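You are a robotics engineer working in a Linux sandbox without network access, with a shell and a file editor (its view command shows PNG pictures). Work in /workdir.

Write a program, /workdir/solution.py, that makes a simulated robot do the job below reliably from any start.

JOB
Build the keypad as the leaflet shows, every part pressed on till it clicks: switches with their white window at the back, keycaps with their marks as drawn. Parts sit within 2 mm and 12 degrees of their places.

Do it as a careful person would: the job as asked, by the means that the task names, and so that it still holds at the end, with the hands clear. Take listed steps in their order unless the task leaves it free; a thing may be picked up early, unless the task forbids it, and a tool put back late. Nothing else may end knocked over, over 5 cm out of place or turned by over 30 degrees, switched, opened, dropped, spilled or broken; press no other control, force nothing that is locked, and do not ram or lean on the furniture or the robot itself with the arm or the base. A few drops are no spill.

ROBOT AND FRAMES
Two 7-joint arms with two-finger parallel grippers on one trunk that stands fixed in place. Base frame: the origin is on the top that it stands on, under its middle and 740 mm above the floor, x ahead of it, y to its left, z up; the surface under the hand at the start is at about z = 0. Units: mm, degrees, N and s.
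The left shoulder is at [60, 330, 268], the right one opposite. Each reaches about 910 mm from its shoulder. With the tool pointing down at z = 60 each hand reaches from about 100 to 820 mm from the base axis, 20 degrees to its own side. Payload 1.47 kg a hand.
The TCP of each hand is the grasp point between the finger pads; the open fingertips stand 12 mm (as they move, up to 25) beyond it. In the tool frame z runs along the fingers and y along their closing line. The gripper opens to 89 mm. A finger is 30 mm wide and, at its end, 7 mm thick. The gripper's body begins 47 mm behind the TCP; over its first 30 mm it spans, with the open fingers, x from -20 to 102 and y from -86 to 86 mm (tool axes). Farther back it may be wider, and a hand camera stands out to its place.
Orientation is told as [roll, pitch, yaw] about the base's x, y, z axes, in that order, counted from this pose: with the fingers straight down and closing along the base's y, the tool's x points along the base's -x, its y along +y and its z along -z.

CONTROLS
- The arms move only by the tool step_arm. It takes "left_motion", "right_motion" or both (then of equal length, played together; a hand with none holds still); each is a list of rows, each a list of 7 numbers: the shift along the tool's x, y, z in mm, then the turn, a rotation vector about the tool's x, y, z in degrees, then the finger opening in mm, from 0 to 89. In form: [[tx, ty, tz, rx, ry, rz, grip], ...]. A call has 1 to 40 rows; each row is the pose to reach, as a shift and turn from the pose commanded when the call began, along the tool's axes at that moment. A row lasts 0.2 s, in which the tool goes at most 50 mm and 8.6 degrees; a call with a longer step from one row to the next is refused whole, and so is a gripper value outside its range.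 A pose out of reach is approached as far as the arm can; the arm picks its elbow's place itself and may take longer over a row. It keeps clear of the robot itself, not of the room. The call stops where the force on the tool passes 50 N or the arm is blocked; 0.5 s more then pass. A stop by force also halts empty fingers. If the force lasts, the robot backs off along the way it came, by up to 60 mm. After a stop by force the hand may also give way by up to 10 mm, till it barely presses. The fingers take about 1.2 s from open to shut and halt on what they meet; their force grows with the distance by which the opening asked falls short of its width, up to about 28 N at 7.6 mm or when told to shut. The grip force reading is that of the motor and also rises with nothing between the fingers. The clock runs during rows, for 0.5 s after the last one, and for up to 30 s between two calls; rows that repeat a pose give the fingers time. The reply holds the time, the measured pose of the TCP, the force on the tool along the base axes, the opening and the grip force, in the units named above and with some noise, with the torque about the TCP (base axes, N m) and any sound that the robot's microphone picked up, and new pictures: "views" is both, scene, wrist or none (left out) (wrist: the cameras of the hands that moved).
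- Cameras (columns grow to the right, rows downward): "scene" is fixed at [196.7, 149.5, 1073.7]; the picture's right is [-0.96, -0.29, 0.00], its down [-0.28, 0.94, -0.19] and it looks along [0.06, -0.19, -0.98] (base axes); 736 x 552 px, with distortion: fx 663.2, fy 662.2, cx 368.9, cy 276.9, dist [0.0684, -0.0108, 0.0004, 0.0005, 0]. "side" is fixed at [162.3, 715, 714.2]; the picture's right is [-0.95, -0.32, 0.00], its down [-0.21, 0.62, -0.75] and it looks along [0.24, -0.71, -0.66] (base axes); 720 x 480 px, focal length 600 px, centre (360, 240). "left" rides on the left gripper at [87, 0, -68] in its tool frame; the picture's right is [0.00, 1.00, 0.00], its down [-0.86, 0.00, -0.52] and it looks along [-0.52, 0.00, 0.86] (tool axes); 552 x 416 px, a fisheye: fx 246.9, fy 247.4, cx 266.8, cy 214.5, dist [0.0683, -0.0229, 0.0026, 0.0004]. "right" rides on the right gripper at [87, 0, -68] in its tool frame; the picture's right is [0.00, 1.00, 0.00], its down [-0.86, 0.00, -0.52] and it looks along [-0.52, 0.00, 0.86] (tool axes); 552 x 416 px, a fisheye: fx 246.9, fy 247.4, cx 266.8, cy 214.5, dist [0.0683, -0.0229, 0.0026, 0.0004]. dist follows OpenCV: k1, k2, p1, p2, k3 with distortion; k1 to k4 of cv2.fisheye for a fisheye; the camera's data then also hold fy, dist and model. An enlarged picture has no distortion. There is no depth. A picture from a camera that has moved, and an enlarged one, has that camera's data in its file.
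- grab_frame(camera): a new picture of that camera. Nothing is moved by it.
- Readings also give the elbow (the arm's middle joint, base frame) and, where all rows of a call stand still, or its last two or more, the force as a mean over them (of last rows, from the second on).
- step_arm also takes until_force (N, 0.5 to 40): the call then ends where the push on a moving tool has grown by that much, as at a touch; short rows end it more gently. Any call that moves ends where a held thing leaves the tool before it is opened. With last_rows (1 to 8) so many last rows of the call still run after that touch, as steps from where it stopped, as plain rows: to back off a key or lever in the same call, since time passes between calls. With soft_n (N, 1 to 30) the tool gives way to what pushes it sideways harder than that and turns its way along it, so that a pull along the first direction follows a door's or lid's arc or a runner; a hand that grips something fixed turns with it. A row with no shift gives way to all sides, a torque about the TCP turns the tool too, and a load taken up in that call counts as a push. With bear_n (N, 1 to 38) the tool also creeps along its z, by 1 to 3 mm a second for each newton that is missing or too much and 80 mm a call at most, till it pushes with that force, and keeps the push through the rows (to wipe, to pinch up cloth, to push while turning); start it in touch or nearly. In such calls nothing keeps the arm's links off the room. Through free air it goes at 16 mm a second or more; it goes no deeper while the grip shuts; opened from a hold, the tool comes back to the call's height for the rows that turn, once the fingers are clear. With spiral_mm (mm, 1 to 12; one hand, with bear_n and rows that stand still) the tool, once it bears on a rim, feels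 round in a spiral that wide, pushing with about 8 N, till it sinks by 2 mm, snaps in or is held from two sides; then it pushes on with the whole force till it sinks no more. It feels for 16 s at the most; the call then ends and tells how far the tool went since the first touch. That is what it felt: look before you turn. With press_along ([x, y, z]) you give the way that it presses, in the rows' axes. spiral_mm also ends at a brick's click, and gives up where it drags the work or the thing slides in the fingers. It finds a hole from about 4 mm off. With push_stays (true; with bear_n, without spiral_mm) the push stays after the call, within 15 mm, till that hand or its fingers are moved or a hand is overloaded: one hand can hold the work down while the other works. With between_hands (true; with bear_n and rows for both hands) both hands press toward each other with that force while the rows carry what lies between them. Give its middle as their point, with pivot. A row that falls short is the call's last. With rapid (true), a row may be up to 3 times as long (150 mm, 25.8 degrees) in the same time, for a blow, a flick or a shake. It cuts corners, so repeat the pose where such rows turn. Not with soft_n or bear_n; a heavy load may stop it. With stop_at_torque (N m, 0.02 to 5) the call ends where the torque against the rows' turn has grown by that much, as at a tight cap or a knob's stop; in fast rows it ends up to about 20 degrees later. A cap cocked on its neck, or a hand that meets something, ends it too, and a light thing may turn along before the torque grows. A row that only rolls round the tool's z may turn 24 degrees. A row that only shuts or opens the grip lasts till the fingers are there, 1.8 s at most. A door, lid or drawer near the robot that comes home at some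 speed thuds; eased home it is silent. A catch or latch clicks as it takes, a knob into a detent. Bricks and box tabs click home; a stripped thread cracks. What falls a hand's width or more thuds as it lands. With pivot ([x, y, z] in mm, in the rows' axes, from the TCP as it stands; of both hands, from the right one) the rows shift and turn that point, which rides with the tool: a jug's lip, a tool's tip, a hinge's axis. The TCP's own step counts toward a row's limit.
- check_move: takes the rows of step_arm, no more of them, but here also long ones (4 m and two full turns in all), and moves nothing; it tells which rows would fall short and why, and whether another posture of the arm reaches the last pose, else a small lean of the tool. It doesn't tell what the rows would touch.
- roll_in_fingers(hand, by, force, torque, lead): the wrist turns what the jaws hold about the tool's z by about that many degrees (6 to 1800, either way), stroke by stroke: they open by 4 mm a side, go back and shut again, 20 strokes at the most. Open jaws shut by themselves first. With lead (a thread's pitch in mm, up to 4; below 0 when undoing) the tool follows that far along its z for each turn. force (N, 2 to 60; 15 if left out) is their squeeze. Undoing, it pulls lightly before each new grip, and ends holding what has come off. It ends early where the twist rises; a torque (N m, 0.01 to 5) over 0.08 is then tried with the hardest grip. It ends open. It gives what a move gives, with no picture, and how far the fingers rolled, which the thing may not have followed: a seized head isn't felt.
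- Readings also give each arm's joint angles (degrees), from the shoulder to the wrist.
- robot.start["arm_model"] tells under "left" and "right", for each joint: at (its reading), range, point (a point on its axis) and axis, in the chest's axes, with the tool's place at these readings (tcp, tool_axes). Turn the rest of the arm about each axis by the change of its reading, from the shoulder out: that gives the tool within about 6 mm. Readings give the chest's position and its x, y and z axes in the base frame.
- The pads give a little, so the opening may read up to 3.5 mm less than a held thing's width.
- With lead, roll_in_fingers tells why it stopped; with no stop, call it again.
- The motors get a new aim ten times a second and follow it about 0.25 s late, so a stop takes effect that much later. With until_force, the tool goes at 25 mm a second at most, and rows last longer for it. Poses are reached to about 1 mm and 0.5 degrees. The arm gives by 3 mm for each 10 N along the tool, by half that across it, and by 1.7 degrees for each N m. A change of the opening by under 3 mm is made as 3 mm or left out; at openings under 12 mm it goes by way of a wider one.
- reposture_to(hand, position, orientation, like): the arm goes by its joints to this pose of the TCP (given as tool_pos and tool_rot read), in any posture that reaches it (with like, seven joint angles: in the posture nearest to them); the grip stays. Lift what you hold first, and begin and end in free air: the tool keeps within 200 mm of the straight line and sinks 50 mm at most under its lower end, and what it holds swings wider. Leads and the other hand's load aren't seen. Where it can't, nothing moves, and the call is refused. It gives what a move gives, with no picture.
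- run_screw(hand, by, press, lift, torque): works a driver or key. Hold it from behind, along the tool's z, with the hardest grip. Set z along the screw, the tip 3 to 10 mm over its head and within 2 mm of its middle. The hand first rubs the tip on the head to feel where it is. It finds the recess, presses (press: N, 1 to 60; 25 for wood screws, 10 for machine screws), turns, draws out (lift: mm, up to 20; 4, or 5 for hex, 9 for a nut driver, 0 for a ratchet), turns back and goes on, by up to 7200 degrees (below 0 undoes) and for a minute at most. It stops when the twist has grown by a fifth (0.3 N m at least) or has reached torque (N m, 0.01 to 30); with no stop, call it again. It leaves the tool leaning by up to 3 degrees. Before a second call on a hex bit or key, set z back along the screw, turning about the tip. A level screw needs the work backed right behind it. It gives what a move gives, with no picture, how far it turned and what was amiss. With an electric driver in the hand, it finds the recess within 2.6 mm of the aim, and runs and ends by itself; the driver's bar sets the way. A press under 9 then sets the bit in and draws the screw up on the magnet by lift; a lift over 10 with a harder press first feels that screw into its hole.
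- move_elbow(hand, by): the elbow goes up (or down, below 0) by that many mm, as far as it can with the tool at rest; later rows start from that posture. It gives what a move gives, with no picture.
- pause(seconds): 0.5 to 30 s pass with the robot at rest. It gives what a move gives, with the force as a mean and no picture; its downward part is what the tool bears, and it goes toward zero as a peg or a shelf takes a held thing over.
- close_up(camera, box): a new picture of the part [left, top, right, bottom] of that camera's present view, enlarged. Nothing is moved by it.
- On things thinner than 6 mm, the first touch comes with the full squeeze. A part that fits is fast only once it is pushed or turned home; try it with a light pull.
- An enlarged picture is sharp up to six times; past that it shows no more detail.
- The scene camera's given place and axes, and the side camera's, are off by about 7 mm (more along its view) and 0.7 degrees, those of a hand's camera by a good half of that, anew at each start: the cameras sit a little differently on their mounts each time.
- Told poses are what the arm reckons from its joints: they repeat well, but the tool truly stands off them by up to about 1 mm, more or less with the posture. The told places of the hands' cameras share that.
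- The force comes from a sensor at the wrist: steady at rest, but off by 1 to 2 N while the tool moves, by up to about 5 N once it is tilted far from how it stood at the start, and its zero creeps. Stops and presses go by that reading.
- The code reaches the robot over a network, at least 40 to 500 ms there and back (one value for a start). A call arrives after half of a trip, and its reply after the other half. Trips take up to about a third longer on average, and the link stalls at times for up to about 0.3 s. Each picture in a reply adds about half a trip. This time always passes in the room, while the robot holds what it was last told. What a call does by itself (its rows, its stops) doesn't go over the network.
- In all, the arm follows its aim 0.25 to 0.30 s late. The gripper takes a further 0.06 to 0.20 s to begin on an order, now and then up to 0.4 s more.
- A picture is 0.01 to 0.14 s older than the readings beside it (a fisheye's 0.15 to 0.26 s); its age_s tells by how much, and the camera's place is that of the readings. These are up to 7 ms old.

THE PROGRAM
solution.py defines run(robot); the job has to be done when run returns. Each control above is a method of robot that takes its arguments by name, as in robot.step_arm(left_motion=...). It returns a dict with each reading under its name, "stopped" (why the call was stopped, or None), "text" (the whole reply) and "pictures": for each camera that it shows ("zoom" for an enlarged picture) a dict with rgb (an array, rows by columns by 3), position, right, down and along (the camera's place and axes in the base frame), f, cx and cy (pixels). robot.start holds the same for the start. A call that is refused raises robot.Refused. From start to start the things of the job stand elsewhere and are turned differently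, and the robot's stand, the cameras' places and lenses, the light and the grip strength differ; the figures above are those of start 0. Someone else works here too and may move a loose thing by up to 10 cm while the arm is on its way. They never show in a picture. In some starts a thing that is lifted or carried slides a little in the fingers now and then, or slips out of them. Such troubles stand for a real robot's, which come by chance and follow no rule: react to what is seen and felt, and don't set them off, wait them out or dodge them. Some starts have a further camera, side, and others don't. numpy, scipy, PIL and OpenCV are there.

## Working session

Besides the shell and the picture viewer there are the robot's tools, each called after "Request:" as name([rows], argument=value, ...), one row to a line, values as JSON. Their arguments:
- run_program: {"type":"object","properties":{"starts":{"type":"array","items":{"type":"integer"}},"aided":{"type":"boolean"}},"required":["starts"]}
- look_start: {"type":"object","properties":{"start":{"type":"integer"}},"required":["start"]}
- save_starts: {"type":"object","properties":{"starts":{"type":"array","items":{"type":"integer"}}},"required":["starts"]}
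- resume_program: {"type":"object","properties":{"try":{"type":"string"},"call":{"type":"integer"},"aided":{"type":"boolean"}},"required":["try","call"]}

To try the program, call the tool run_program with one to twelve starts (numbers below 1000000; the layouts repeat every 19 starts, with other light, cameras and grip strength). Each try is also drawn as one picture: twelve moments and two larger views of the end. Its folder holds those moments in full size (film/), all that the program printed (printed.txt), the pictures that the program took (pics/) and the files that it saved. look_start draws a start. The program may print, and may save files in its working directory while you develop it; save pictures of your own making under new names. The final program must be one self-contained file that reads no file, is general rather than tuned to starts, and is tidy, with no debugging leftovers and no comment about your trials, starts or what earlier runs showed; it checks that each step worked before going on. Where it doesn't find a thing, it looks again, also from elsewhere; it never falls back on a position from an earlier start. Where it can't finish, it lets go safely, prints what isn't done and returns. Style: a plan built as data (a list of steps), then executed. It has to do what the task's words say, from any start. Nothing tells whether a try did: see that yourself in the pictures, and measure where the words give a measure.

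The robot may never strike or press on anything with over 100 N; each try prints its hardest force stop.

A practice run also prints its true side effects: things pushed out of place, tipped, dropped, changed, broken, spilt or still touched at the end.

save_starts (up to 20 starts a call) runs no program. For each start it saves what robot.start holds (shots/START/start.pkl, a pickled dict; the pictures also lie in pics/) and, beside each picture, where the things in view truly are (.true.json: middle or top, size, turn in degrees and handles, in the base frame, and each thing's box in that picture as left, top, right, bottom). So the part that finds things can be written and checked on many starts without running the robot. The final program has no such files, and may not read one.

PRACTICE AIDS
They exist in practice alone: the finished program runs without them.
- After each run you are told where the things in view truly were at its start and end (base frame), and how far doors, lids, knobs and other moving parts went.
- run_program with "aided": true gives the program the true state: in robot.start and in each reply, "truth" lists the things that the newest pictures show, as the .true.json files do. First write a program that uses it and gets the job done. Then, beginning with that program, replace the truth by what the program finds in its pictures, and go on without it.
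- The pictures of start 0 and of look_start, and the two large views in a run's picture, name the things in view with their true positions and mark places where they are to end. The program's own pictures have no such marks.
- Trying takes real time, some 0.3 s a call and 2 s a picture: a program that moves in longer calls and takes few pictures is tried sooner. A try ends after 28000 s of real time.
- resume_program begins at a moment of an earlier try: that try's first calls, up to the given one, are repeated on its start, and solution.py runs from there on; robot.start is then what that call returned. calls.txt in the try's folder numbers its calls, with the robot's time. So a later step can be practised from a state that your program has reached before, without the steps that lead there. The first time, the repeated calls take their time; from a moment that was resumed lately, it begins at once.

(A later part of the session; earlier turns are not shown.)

View /workdir/dev/v.png

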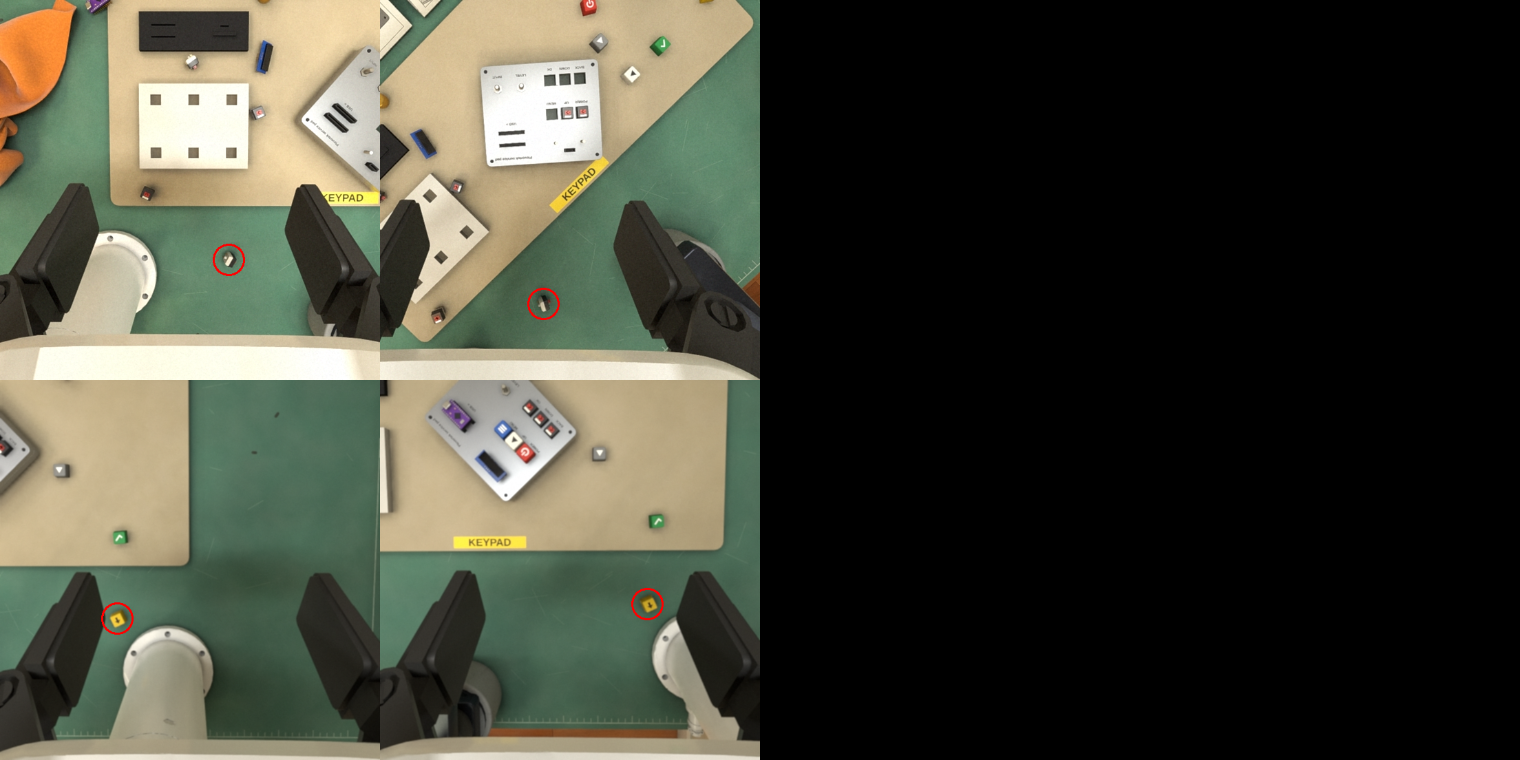

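```bash
cd /workdir; ls; wc -l src/*; cat dev/build.py
```

```text
bak
dev
pics
runs
shots
solution.py
src
start0
    90 src/s1_geometry.py
   147 src/s2_shape.py
   118 src/s3_models.py
   176 src/s4_view.py
   305 src/s5_find.py
   444 src/s6_arm.py
   150 src/s7_bench.py
   239 src/s8_grips.py
   469 src/s9_build.py
  2138 total
import re, sys, glob
def build(extra=None, upto='s9', out='/workdir/solution.py'):
    parts=[]
    for f in sorted(glob.glob('/workdir/src/s*.py')):
        if f.split('/')[-1][:2] > upto: continue
        t=re.sub(r'^from s\d\w* import \*\n+', '', open(f).read(), flags=re.M); parts.append(t.rstrip('\n')+'\n')
    for e in extra or []: parts.append(re.sub(r'^from s\d\w* import \*\n+', '', open(e).read(), flags=re.M))
    open(out,'w').write('\n\n'.join(parts))
if __name__=='__main__': build(sys.argv[2:], sys.argv[1])
```

```bash
cd /workdir; cat src/s6_arm.py
```

```text
from s5_find import *

# ----------------------------------------------------------------------------------------------
# Keeping clear: obstacles are boxes, the robot is a set of balls and points
# ----------------------------------------------------------------------------------------------


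class Box:
    """A box of that size round a middle, both along the axes of T."""

    def __init__(self, T, size, middle=(0, 0, 0)):
        self.back, self.half = np.float32(inv(T @ pose(p=middle))), np.float32(size) / 2
        extent = np.abs(T[:3, :3]) @ self.half
        self.low, self.high = apply(T, middle) - extent, apply(T, middle) + extent

    def distances(self, columns):
        """Signed distances of points that are given as three rows of coordinates."""
        out = np.abs(self.back[:3, :3] @ columns + self.back[:3, 3:]) - self.half[:, None]
        return np.sqrt((np.maximum(out, 0) ** 2).sum(0)) + np.minimum(out.max(0), 0)

    def edge_points(self, point, reach):
        """Points 2 mm apart on those stretches of the edges that lie within reach of the point."""
        own, found = apply(self.back, point), [np.zeros((0, 3))]
        for axis, signs in itertools.product(range(3), itertools.product((-1, 1), repeat=2)):
            low, high = np.clip(own[axis] + np.array([-reach, reach]), -self.half[axis], self.half[axis])
            line = np.tile(np.insert(signs, axis, 0) * self.half, (2 + int((high - low) / 2), 1))
            line[:, axis] = np.linspace(low, high, len(line))
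            found.append(line[np.linalg.norm(line - own, axis=1) < reach])
        return apply(inv(self.back), np.vstack(found))


def span(x, y, z):
    """An upright box from its ranges."""
    ranges = np.array([x, y, z], float)
    return Box(pose(), np.ptp(ranges, axis=1), ranges.mean(1))


def boxes_of(solids, T):
    return [Box(T, np.ptp(s.corners, axis=0), (s.corners.min(0) + s.corners.max(0)) / 2) for s in solids]


def clearance(boxes, points, radii=0.0, most=60.0):
    """For each set of points (the last axis but one), the least room between their balls and the boxes."""
    columns = np.ascontiguousarray(points.reshape(-1, 3).T, np.float32)
    room, reach = np.full(columns.shape[1], np.inf, np.float32), np.max(radii) + most
    low, high = columns.min(1, initial=np.inf) - reach, columns.max(1, initial=-np.inf) + reach
    for box in boxes:
        if (box.low < high).all() and (box.high > low).all():
            near = np.flatnonzero(columns[2] < box.high[2] + reach)
            for axis in 0, 1:
                near = near[np.abs(columns[axis, near] - (box.low + box.high)[axis] / 2) < (box.high - box.low)[axis] / 2 + reach]
            room[near] = np.minimum(room[near], box.distances(columns[:, near]))
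    return np.minimum((room.reshape(points.shape[:-1]) - radii).min(-1), most)


def finger_points(opening):
    """Points on the rims of both fingers' pads, plates and backs, in the tool frame; for one opening or many."""
    pad = [(0, 1.4), (4.5, 1.4), (9, 1.4), (12.2, 1.4), (13.8, 2.2), (14.6, 4), (14.6, 9), (14.6, 15)]
    plate = [(0, 0), (4, 0), (8, 0), (12.2, 0), (14.7, 1.2), (15.9, 3.7), (15.9, 8), (15.9, 13), (15.9, 19), (15.9, 28)]
    rim = [(x, 0, back) for x, back in pad] + [(x, y, back) for x, back in plate for y in (2, 6.9)]
    rim += [(x, 13.5, back) for x, back in ((0, 12), (4.5, 12), (8.5, 12), (8.5, 20), (8.5, 28))]
    x, y, back, side = np.unique([(a * x, y, back, b) for x, y, back in rim for a in (-1, 1) for b in (-1, 1)], axis=0).T
    opening = np.asarray(opening, float)[..., None]
    return np.stack(np.broadcast_arrays(x, side * (opening / 2 + y), fingertip(opening) - back), -1)


def finger_room(points, widths, play):
    """For each set of points in the tool frame, their least distance from fingers that open from that width by play."""
    x, y, z = np.moveaxis(np.float32(points), -1, 0)
    x, y, back = np.abs(x), np.abs(y) - np.float32(widths)[:, None] / 2, np.float32(fingertip(widths))[:, None] - z
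    rooms = [np.hypot(np.maximum(np.hypot(np.maximum(x + r - wide / 2, 0), np.maximum(short + r - back, 0)) - r, 0),
                      np.maximum(np.maximum(inner - y, y - outer - play), 0)) for wide, r, inner, outer, short in FINGER]
    return np.min(rooms, (0, 2), initial=np.inf)


def hand_balls(opening):
    """The gripper behind its fingers, with the camera: rows of x, y, z and radius in the tool frame."""
    wide = opening / 2
    balls = [(0, s * y, z, r) for s in (-1, 1)
             for y, z, r in ((wide + 10, -24, 17), (wide + 27, -38, 14), (0.65 * wide + 46, -48 - 0.4 * wide, 13),
                             (28, -68, 27), (22, -100, 33), (15, -140, 38), (42, -165, 18))]
    balls += [(-48, y, z, 11) for y in (-10, 10) for z in (-88, -118)]
    balls += [(0, 0, -66, 26), (0, 0, -180, 42), (95, 0, -83, 23), (68, 0, -104, 12), (48, 0, -118, 12)]
    return np.array(balls, float)


def placed(poses, points):
    """The points in each of the poses."""
    poses = np.asarray(poses)
    return points @ np.swapaxes(poses[..., :3, :3], -1, -2) + poses[..., None, :3, 3]


# ----------------------------------------------------------------------------------------------
# The arms
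# ----------------------------------------------------------------------------------------------

CRUISE = 85.0  # height of the hand's lowest point between places
REST = np.array([0.0, -20, 0, 95, 0, 105, 0])  # the hand high in front of its own shoulder
ARM_ROOM = 10.0  # kept between an arm and the room


def above(T, extra=0.0):
    """T raised until the fingers and the hand clear what lies on the bench."""
    balls = np.vstack([hand_balls(40), [(0, 0, 10, 20)]])
    lowest = (apply(T, balls[:, :3])[:, 2] - balls[:, 3]).min()
    return shifted(T, Z * (max(0.0, CRUISE - lowest) + extra))


class Trouble(Exception):
    """A step could not be done as planned; the text says why."""


class Linkage:
    """The kinematics of one arm, counted from the posture with all joints at zero."""

    def __init__(self, start, side):
        model = start["arm_model"][side]
        chest = pose(np.array(start["chest axes"], float).T, start["chest position"])
        self.limits, self.tool = np.array(model["range"], float), tool_pose(start, side)
        self.points, self.axes = apply(chest, model["point"]), unit(np.array(model["axis"]) @ chest[:3, :3].T)
        self.tool, self.points, self.axes = self.forward(-np.array(model["at"], float))
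        self.shoulder = self.points[1]

    def forward(self, joints):
        """The tool's pose, and a point and the direction of each joint's axis."""
        R, p, points, axes = np.eye(3), np.zeros(3), [], []
        for point, axis, angle in zip(self.points, self.axes, joints):
            points.append(R @ point + p)
            axes.append(R @ axis)
            R = R @ turn(axis, angle)
            p = points[-1] - R @ point
        return pose(R, p) @ self.tool, np.array(points), np.array(axes)

    def spare(self, joints):
        """Degrees left to the nearest joint limit."""
        return np.minimum(joints - self.limits[:, 0], self.limits[:, 1] - joints).min(-1)

    def solve(self, T, joints):
        """The posture nearest to these joints that reaches T, or None."""
        joints = np.array(joints, float)
        for _ in range(30):
            now, points, axes = self.forward(joints)
            miss = np.r_[T[:3, 3] - now[:3, 3], 200 * cv2.Rodrigues(T[:3, :3] @ now[:3, :3].T)[0].ravel()]
            if np.linalg.norm(miss) < 0.3:
                return joints if self.spare(joints) > 3 else None
            rates = np.radians(np.c_[np.cross(axes, now[:3, 3] - points), 200 * axes])
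            change = rates @ np.linalg.solve(rates.T @ rates + 0.001 * np.eye(6), miss)
            joints += change * min(1.0, 20 / np.abs(change).max())
        return None

    def postures(self, T):
        """Postures that reach T, the plainest first: for each angle of the last joint the others follow."""
        last = np.arange(-168.0, 169.0, 4.0)
        hand = T[:3, :3] @ self.tool[:3, :3].T @ turns(self.axes[6], -last)
        span_ = apply(T @ inv(self.tool), self.points[6]) + hand @ (self.points[5] - self.points[6]) - self.shoulder
        length, line, across = np.linalg.norm(span_, axis=1), unit(span_), hand @ self.axes[5]
        bends = np.linspace(24.0, 181.0, 80)
        folded = self.points[3] - self.shoulder + turns(self.axes[3], bends) @ (self.points[5] - self.points[3])
        bend = np.interp(-length, -np.linalg.norm(folded, axis=1), bends, left=-90, right=270)
        elbow = turns(self.axes[3], bend)
        own_line = unit(self.points[3] - self.shoulder + elbow @ (self.points[5] - self.points[3]))
        own_forearm = elbow @ self.axes[4]
        lean, skew = (own_line * own_forearm).sum(1), (line * across).sum(1)
        fixed = lean[:, None] * (line - skew[:, None] * across) / (1 - skew[:, None] ** 2 + 1e-9)
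        free = 1 - (fixed ** 2).sum(1)
        found = []
        for side, back in itertools.product((1, -1), (1, -1)):
            forearm = fixed + side * np.sqrt(np.abs(free))[:, None] * unit(np.cross(line, across))
            upper = frames(line, forearm) @ np.swapaxes(frames(own_line, own_forearm), 1, 2)
            wrist = np.swapaxes(upper @ elbow, 1, 2) @ hand
            first = np.arctan2(back * upper[:, 1, 2], back * upper[:, 0, 2])
            third = np.arctan2(back * upper[:, 2, 1], -back * upper[:, 2, 0])
            angles = np.c_[first, back * np.arccos(np.clip(upper[:, 2, 2], -1, 1)), third, np.zeros(len(last)),
                           np.arctan2(-wrist[:, 0, 1], wrist[:, 1, 1]), np.arctan2(-wrist[:, 2, 0], wrist[:, 2, 2]),
                           np.zeros(len(last))]
            joints = np.degrees(angles) * np.round(self.axes[:, 1] + self.axes[:, 2])
            joints[:, 3], joints[:, 6] = bend, last
            found.append(joints[(free > 0) & (self.spare(joints) > 6) & (np.abs(joints[:, 0]) < 135)])
        found = np.vstack(found)
        return found[np.argsort(self.awkwardness(found))]

    def awkwardness(self, joints):
        """Grows as the elbow swings out, the wrist turns over and a joint nears its limit."""
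        return np.abs(joints[..., 2]) + 0.3 * np.abs(joints[..., 4]) + 3 * np.maximum(15 - self.spare(joints), 0)

    def balls(self, joints, opening):
        """Balls that cover the arm and the hand: their middles and radii."""
        T, points, _ = self.forward(joints)
        shoulder, elbow, wrist, hand = points[1], points[3], points[5], hand_balls(opening)
        middles = [(shoulder + elbow) / 2, elbow, 0.67 * elbow + 0.33 * wrist, 0.33 * elbow + 0.67 * wrist, wrist,
                   apply(T, (0, 0, -235))]
        return (np.vstack([middles, apply(T, hand[:, :3]), apply(T, [(0, s * (opening / 2 + 4), 8) for s in (-1, 1)])]),
                np.r_[90, 95, 90, 75, 68, 48, hand[:, 3], 22, 22])


def tool_pose(reading, side):
    R = Rotation.from_euler("xyz", reading[side + "_tool_rot"], degrees=True).as_matrix()
    return pose(R @ DOWN, reading[side + "_tool_pos"])


class Lens:
    """A hand's fisheye camera. Its mount is its pose on the tool: as told at first, then as calibrated."""

    def __init__(self, picture, tool):
        axes = Rotation.from_matrix(np.array([picture["right"], picture["down"], picture["along"]], float).T)
        self.mount = inv(tool) @ pose(axes.as_matrix(), picture["position"])
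        self.f, self.dist = np.array([picture["f"], picture["fy"]]), picture["dist"]
        self.middle, self.size = np.array([picture["cx"], picture["cy"]]), np.array(picture["rgb"].shape[1::-1])
        self.mat_colour = None

    def window(self, tool, point, radius):
        """The box of the fisheye picture that holds a ball round that point."""
        q = apply(inv(tool @ self.mount), point)
        angle = math.atan2(math.hypot(q[0], q[1]), q[2])
        bent = angle * (1 + sum(k * angle ** (2 * n + 2) for n, k in enumerate(self.dist)))
        half = np.clip(self.f[0] * radius / np.linalg.norm(q), 12, self.size[1] / 2 - 1)
        middle = np.clip(self.middle + self.f * bent * unit(q[:2]), half, self.size - 1 - half)
        return [int(round(v)) for v in (*(middle - half), *(middle + half))]


class Arm:
    """One arm with its gripper and camera."""

    def __init__(self, robot, side, room):
        self.robot, self.side, self.room, self.other = robot, side, room, None
        self.linkage = Linkage(robot.start, side)
        self.read(robot.start)
        self.lens = Lens(robot.start.get("pictures", robot.start)[side], self.tool)
        self.aim, self.opening, self.clicks = self.tool, min(self.gap, 89.0), 0
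        self.held = None  # the part between the fingers, posed in the tool frame

    def read(self, reply):
        self.tool, self.joints = tool_pose(reply, self.side), np.array(reply[self.side + "_joint angles"], float)
        self.force = np.array(reply.get(self.side + "_mean force", reply[self.side + "_force"]), float)
        self.gap = float(reply[self.side + "_finger_gap"])

    def took(self, reply, aim):
        """Takes in a move's reply; true if the move ran to its end."""
        self.read(reply)
        self.clicks += bool(re.search(r"heard.*(snap|click)", reply["text"]))
        self.aim = self.tool if reply["stopped"] or aim is None else aim
        if self.held and (f"({self.side} hand): the held thing left" in reply["text"] or self.gap < 1):
            kind, self.held = self.held.kind, None
            self.room.falls.append(self.tool[:3, 3])
            raise Trouble(f"the {kind} slipped out of the {self.side} hand")
        return not reply["stopped"]

    def follow(self, poses, **options):
        rows = [[*twist_between(self.aim, T).tolist(), float(self.opening)] for T in poses]
        return self.took(self.robot.step_arm(**{self.side + "_motion": rows}, **options), poses[-1])

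    def move(self, T, step=30.0, rest=1, **options):
        """Goes straight to T, by that many mm a row; true if nothing stopped it."""
        start, way = self.aim, twist_between(self.aim, T)
        count = min(40 - rest, max(1, math.ceil(max(np.linalg.norm(way[:3]) / step, np.linalg.norm(way[3:]) / 7))))
        return self.follow([twisted(start, way * (k + 1) / count) for k in range(count)] + [T] * rest, **options)

    def reach(self, T, rest=1):
        """Goes straight to T through what should be free air."""
        if not self.move(T, rest=rest):
            raise Trouble(f"the {self.side} hand was stopped at {self.tool[:3, 3].round()}")

    def settle(self, T, within=0.3, tries=5):
        """Comes as near to T as the joints' steps allow."""
        for _ in range(tries):
            miss = T[:3, 3] - self.tool[:3, 3]
            if np.linalg.norm(miss @ T[:3, :3] * (1, 1, 0.7)) < within:
                return
            self.move(pose(T[:3, :3], self.aim[:3, 3] + miss * (0.6 if np.linalg.norm(miss) < 1 else 1.0)))

    def bear(self, along, newtons, rows, **options):
        """Pushes in that direction with so many newtons, for that many rows."""
        motion = {self.side + "_motion": [[0.0] * 6 + [float(self.opening)]] * rows}
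        along = (along @ self.tool[:3, :3]).tolist()
        self.took(self.robot.step_arm(**motion, bear_n=newtons, press_along=along, **options), None)

    def set_fingers(self, opening):
        self.opening = opening
        self.follow([self.aim])

    def look(self, point, radius, blockers=()):
        """An enlarged picture of the ball round that point."""
        picture = self.robot.close_up(camera=self.side, box=self.lens.window(self.tool, point, radius))
        return View(picture["pictures"]["zoom"], self.tool, self.lens, [(hand_shape(self.gap), self.tool), *blockers])

    def room_at(self, postures, opening, boxes, beside, fingers=True):
        """The least room that these postures leave to the boxes, and to the other arm in the posture beside."""
        middles, radii = zip(*[self.linkage.balls(joints, opening) for joints in postures])
        count = None if fingers else -2
        middles, radii = np.array(middles)[:, :count], radii[0][:count]
        others, sizes = self.other.linkage.balls(beside, self.other.gap)
        between = np.linalg.norm(middles[:, :, None] - others[:count], axis=-1) - radii[:, None] - sizes[:count]
        own_foot = span(*[(v - 60, v + 60) for v in self.linkage.shoulder[:2]], (0, 330))
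        other_foot = span(*[(v - 65, v + 65) for v in self.other.linkage.shoulder[:2]], (0, 330))
        return min(clearance(boxes + [other_foot], middles, radii).min(), between.min() - 5,
                   clearance([own_foot], middles[:, 4:], radii[4:]).min() - 5)

    def posture_for(self, T, opening, plain=False, beside=REST):
        """A posture that reaches T, and above it, with room to spare; or None. A plain one has its elbow up."""
        walls, postures = self.room.walls(), self.linkage.postures(T)
        if plain:
            postures = postures[(np.abs(postures[:, 2]) < 35) & (np.abs(postures[:, 4]) < 110)]
        for joints in postures[:48:3]:
            middles, radii = self.linkage.balls(joints, opening)
            if min(self.room_at([joints], opening, walls, beside, fingers=False),
                   clearance(self.room.things(), middles[:6], radii[:6])) > ARM_ROOM:
                raised = self.linkage.solve(above(T), joints)
                if raised is not None and self.room_at([raised], opening, walls, beside, fingers=False) > ARM_ROOM:
                    return joints
        return None

    def reaches(self, T, joints, beside):
        """Whether a posture near these joints reaches T, and above it, with room to spare."""
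        postures = [self.linkage.solve(goal, joints) for goal in (T, above(T))]
        boxes = self.room.walls() + self.room.things()
        return all(p is not None for p in postures) and self.room_at(postures, self.opening, boxes, beside) > ARM_ROOM

    def route(self, start, end, refusals):
        """Postures, the last of them end, between which the joints can go straight; or None."""
        boxes, beside = self.room.walls() + self.room.things(), self.other.joints
        least = min(ARM_ROOM, self.room_at([start, end], self.gap, boxes, beside)) - 3
        high = np.r_[25.0, -15, 0, 115, 0, 80, (start[6] + end[6]) / 2]
        random = np.random.default_rng(refusals)
        vias = [high + random.uniform(0, 1) * ((start + end) / 2 - high) + random.normal(0, 20, 7) for _ in range(80)]
        for via in [[], [high]][refusals // 2:] + [[via] for via in vias if self.linkage.spare(via) > 10]:
            stops = [start, *via, end]
            legs = [np.linspace(a, b, 3 + int(np.abs(b - a).max() / 6))[1:] for a, b in zip(stops, stops[1:])]
            if all(self.room_at(leg, self.gap, boxes, beside) > least for leg in legs):
                return stops[1:]
        return None

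    def pieces(self, start, end, careful):
        """Postures that cut a swing into pieces in which the tool keeps near a line.

        Where the wrist straightens or turns over they are short, so that the robot has no other way to choose."""
        careful = careful or min(start[5], end[5]) < 25 or max(abs(start[4]), abs(end[4])) > 100
        least = math.ceil(np.abs(end - start).max() / 25 + 0.01) if careful else 1
        for count in range(least, least + 8):
            places = np.array([self.linkage.forward(joints)[0][:3, 3] for joints in np.linspace(start, end, 2 * count + 1)])
            first, halfway, last = places[:-1:2], places[1::2], places[2::2]
            if (np.linalg.norm((first + last) / 2 - halfway, axis=1).max() < 120
                    and (np.minimum(first, last) - halfway)[:, 2].max() < 25):
                break
        return np.linspace(start, end, count + 1)[1:]

    def swing(self, end, careful):
        """Moves the joints straight to that posture. False if the robot finds no way, or takes another posture."""
        for joints in self.pieces(self.joints, end, careful):
            T = self.linkage.forward(joints)[0]
            angles = Rotation.from_matrix(T[:3, :3] @ DOWN).as_euler("xyz", degrees=True)
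            before = self.joints  # dev
            try:
                reply = self.robot.reposture_to(hand=self.side, position=T[:3, 3].tolist(),
                                                orientation=angles.tolist(), like=joints.tolist())
            except self.robot.Refused:
                print("    refused", self.side, before.round(), joints.round())  # dev
                return False
            if not self.took(reply, T):
                raise Trouble(f"the {self.side} arm was stopped on its way: {reply['stopped']}")
            if np.abs(self.joints - joints).max() > 20: print("    deviates", self.side, before.round(), joints.round(), self.joints.round())  # dev
            if np.abs(self.joints - joints)[3:].max() > 45:
                return False
        return True

    def rise(self, extra=0.0):
        T = above(self.aim, extra)
        if T[2, 3] > self.aim[2, 3] + 3:
            self.move(T, rest=0)

    def travel(self, T, joints):
        """Goes through free air to T in about that posture, or to above T if T is low."""
        self.rise()
        refusals = 0
        for extra in 0, 60, 130, 60, 0, 60:
            start = self.linkage.solve(above(self.aim, extra), self.joints) if extra else self.joints
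            end = self.linkage.solve(above(T, extra), joints)
            stops = None if start is None or end is None else self.route(start, end, refusals)
            if stops:
                self.rise(extra)
                if all(self.swing(posture, refusals > 0) for posture in stops):
                    if extra:
                        self.reach(above(T), rest=0)
                    return
                refusals += 1
        raise Trouble(f"the {self.side} arm finds no clear way to {T[:3, 3].round()}")

    @property
    def parked(self):
        return np.abs(REST - self.joints).max() < 3

    def park(self):
        """Gets out of the other arm's way."""
        if not self.parked:
            self.travel(self.linkage.forward(REST)[0], REST)

    def go(self, T, joints, alone=True):
        """Comes to rest at T. If it is to be alone there, the other arm makes way first."""
        if alone:
            self.other.park()
        self.travel(T, joints)
        self.reach(T)

    def look_from(self, places, point, radius, blockers=()):
        """Pictures of the ball round that point from those of the places that it can get to."""
        views = []
        for place in filter(None, places):
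            try:
                self.go(*place)
                views.append(self.look(point, radius, blockers))
            except Trouble as trouble:
                print(f"A view is left out: {trouble}.")
        return views

    def vantage(self, point, eyes, near, yaws=None, tilts=(0, 25, -20), radius=10.0):
        """Of the tool poses that put the camera at one of the eyes, the one closest to near, and its posture.

        The view stays free of the fingers for radius degrees round the point."""
        yaws = yaw_of(near) + 180 + np.arange(0, 360, 45) if yaws is None else yaws
        choices = []
        for yaw, tilt in itertools.product(yaws, tilts):
            R = turn(Z, yaw) @ DOWN @ turn(Y, tilt)
            for eye in eyes:
                T = pose(R, eye - R @ self.lens.mount[:3, 3])
                right, down, along = apply(inv(T @ self.lens.mount), point)
                if abs(right) < 0.6 * along and radius - 46 < math.degrees(math.atan2(down, along)) < 12 - radius:
                    distance, angle = apart(T, near)
                    choices.append((distance + 2 * angle + abs(tilt), len(choices), T))
        for _, _, T in sorted(choices):
            joints = self.posture_for(T, self.opening, plain=True) if above(T)[2, 3] < T[2, 3] + 25 else None
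            if joints is not None:
                return T, joints
        return None

    def vantages_round(self, point, start=0.0, distance=205.0):
        """Up to three places that show the point from different sides."""
        ways = [turn(Z, start + a) @ turn(Y, b) @ Z for b in (30, 15) for a in range(0, 360, 45)]
        places, used = [], []
        for count, alike in [(8, 0.76)] * 3 + [(16, 0.88)] * 2:
            eyes = [point + distance * way for way in ways[:count] if all(way @ other < alike for other in used)]
            found = self.vantage(point, eyes, places[-1][0] if places else self.tool) if len(places) < 3 else None
            if found:
                places.append(found)
                used.append(unit((found[0] @ self.lens.mount)[:3, 3] - point))
        return places
```

```bash
cd /workdir; cat src/s7_bench.py
```

```text
from s6_arm import *

# ----------------------------------------------------------------------------------------------
# What is known of the bench
# ----------------------------------------------------------------------------------------------

FLOOR = Chart((90, 680), (-720, 720), 1.5)
NEUTRALS = ["white", "pale", "steel", "grey"]
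GUISES = {"steel": NEUTRALS, "white": NEUTRALS, "black": ["black", "grey", "pale"], "mat": [],
          "yellow": ["yellow", "gold", "black"], "cloth": ["cloth", "gold", "red", "black", "yellow"]}


@dataclass(eq=False)
class Part:
    kind: str
    pose: np.ndarray
    merit: float = 1.0
    sureness: float = 0.0  # by how much its marks fit better this way round than any other

    @property
    def shape(self):
        return SHAPES[self.kind]

    @property
    def centre(self):
        return apply(self.pose, self.shape.centre)


def footprint(view, points, z, margin):
    """The cells of the floor chart that these points' hull covers, as the view shows it on the level z."""
    cells = (view.on_level(view.pixels(points), z)[:, :2] - FLOOR.corner) / FLOOR.cell
    hull, mask = cv2.convexHull(np.int32(np.rint(cells[:, ::-1]))), np.zeros(FLOOR.xy.shape[:2], np.uint8)
    cv2.fillConvexPoly(mask, hull, 1)
    return cv2.polylines(mask, [hull], True, 1, round(2 * margin / FLOOR.cell)) > 0


def colour_maps(view, z):
    """The floor chart's cells that the view shows, how much it counts for each, and their likeness to each colour."""
    image, showing = FLOOR.picture(view, z)
    aside = np.linalg.norm(FLOOR.xy[showing] - view.camera[:2, 3], axis=1)
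    return showing, np.exp(-0.5 * (aside / 110) ** 2), likeness(image[showing] / view.light)


class Bench:
    """The room round the robot, and the things on the table."""

    def __init__(self):
        self.case, self.fixtures, self.cloths = None, {}, []
        self.loose, self.lumps = [], []  # parts not yet fitted; places where something unknown lies
        self.fitted = []  # parts with their poses in the case's frame
        self.failed_grips, self.falls = [], []  # tool poses; points from which a part has fallen
        self.right, self.left, self.far = -440.0, 440.0, 470.0  # how far the table is known to be free

    def walls(self):
        """Table, walls, the post between the arms and the leaflets that lean at the far side."""
        wide, high = (-1500, 1500), (0, 1500)
        return [span(wide, wide, (-100, 0)), span(wide, (-1500, self.right), high), span(wide, (self.left, 1500), high),
                span((self.far + 220, 1500), wide, high), span((-70, 80), (-60, 60), high),
                Box(pose(turn(Y, -60), (self.far, 0, 0)), (270, 3000, 100), (135, 0, -50))]

    def on_case(self):
        return [(part.shape, self.case @ part.pose) for part in self.fitted]

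    def things(self, but=None):
        """Boxes round all that lies on the table, except one part and any cloth that it lies on."""
        if self.case is None or not self.fixtures:
            return [span((130, 700), (-700, 700), (0, 50))]
        shapes = [*self.fixtures.items(), (CASE, self.case), *self.on_case()]
        shapes += [(part.shape, part.pose) for part in self.loose if part is not but]
        lumps = [Box(pose(p=point), (20, 20, 20)) for point in self.lumps]
        cloths = [box for box in self.cloths if not but or box.distances(but.centre[:, None]) > 45]
        return [box for shape, T in shapes for box in boxes_of(shape.solids, T)] + lumps + cloths

    def level_at(self, point):
        """The height of the surface under that point."""
        surfaces = [*self.fixtures.items(), (CASE, self.case)]
        return max([0.0] + [T[2, 3] for shape, T in surfaces
                            if (np.abs(apply(inv(T), point)[:2]) < shape.corners.max(0)[:2]).all()])

    def is_new(self, part):
        """Whether a part that seems to be seen can be there, beside the case and the parts already known."""
        known = [other.centre for other in self.loose] + [apply(T, shape.centre) for shape, T in self.on_case()]
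        overlap = -clearance(boxes_of(CASE.solids[:1], self.case), apply(part.pose, part.shape.corners))
        return all(np.linalg.norm(part.centre - centre) > 5 for centre in known) and (overlap < 2.5 or part.centre[2] > PLATE_TOP - 3)

    def find_case(self, view_sets):
        """True if one of the sets of views shows the case."""
        fits = [(None, 0.0)]
        for views in filter(None, view_sets):
            T = search_level(views, CASE, PLATE_TOP, Chart((110, 560), (-400, 400), 2.0))
            fits.append(best_fit(views, CASE, [T, T @ HALF_TURN], WIDE[:9], (9, 9, 1, 0.05, 0.05, 3)))
        T, support = max(fits, key=lambda fit: fit[1])
        if support > 0.3:
            self.case = T
        return support > 0.3

    def find_fixtures(self, views):
        for shape, z in FIXTURES.items():
            T = search_level(views, shape, z, Chart((60, 640), (-600, 600), 2.5), range(-90, 90, 3))
            T = fit_pose(views, shape, T, WIDE[:9], T, (9, 9, 1, 0.05, 0.05, 3))
            if edge_support(views, shape, T, 0.7) > 0.35:
                self.fixtures[shape] = flat_pose(*T[:2, 3], z, yaw_of(T))

    def measure_room(self, views):
        """Takes the table's extent and any cloth on it from the colours; gives the cloth's cells."""
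        votes = np.zeros(FLOOR.xy.shape[:2] + (len(HUES),), np.float32)
        for view in views:
            showing, weight, like = colour_maps(view, 2.0)
            votes[showing] += weight[:, None] * like
        colours = np.where(votes.max(2) > 0, votes.argmax(2), -1)
        free = ndimage.binary_opening(np.isin(colours, [HUES.index("table"), HUES.index("mat")]), iterations=3)
        regions = ndimage.label(free)[0]
        x, y = FLOOR.xy[regions == np.bincount(regions[free]).argmax()].T
        table = FLOOR.xy[ndimage.binary_opening(colours == HUES.index("table"), iterations=3), 1]
        self.right, self.left = np.percentile(table, [0.5, 99.5])
        self.far = float(np.median([x[y == column].max() for column in np.unique(y)[::10]]))
        regions, count = ndimage.label(ndimage.binary_opening(colours == HUES.index("cloth"), iterations=2))
        cloth = np.isin(regions, [k for k in range(1, count + 1) if (regions == k).sum() * FLOOR.cell ** 2 > 1200])
        self.cloths = []
        for area, height in (cloth, 20), (ndimage.binary_erosion(cloth, iterations=14), 45):
            x, y = FLOOR.xy[area].T
            self.cloths += [span((k * 15, k * 15 + 15), (y[x // 15 == k].min(), y[x // 15 == k].max()), (0, height))
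                            for k in np.unique(x // 15)]
        return ndimage.binary_dilation(cloth, iterations=8)

    def strays(self, views, cloth, feet):
        """Points where the views show colours that belong to nothing fixed, with their strengths, strongest first."""
        total, count = np.zeros((2, *FLOOR.xy.shape[:2]))
        for view in views:
            showing, weight, like = colour_maps(view, 13.0)
            areas = [(cloth, GUISES["cloth"]), (showing, ["mat", "table"])]
            areas += [(footprint(view, apply(T, shape.corners), 13.0, 3), HUES) for shape, T in self.on_case()]
            for shape, T in [*self.fixtures.items(), (CASE, self.case)]:
                patches = [(s.colour, s.corners) for s in shape.solids] + [(p.colour, p.polygon) for p in shape.prints]
                areas += [(footprint(view, apply(T, points), 13.0, 3), GUISES[colour]) for colour, points in patches]
            expected = np.zeros(like.shape, bool)
            for area, colours in areas:
                expected |= area[showing, None] & np.isin(HUES, colours)
            odd = np.zeros(showing.shape)
            odd[showing] = 1 - (like * expected).max(1)
            total[showing] += weight * ndimage.grey_opening(odd, 3)[showing]
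            count[showing] += weight
        x, y = np.moveaxis(FLOOR.xy, -1, 0)
        bench = (x < self.far - 10) & (y > self.right + 15) & (y < self.left - 15)
        for foot in feet:
            bench &= np.linalg.norm(FLOOR.xy - foot[:2], axis=-1) > 80
        odd = ndimage.gaussian_filter(bench * total / (count + 0.02), 4.5 / FLOOR.cell)
        peaks = (odd == ndimage.maximum_filter(odd, 11)) & (odd > 0.02)
        points = [np.r_[xy, self.level_at(np.r_[xy, 0]) + 5] for xy in FLOOR.xy[peaks]]
        return sorted(zip(odd[peaks], points), key=lambda peak: -peak[0])
```

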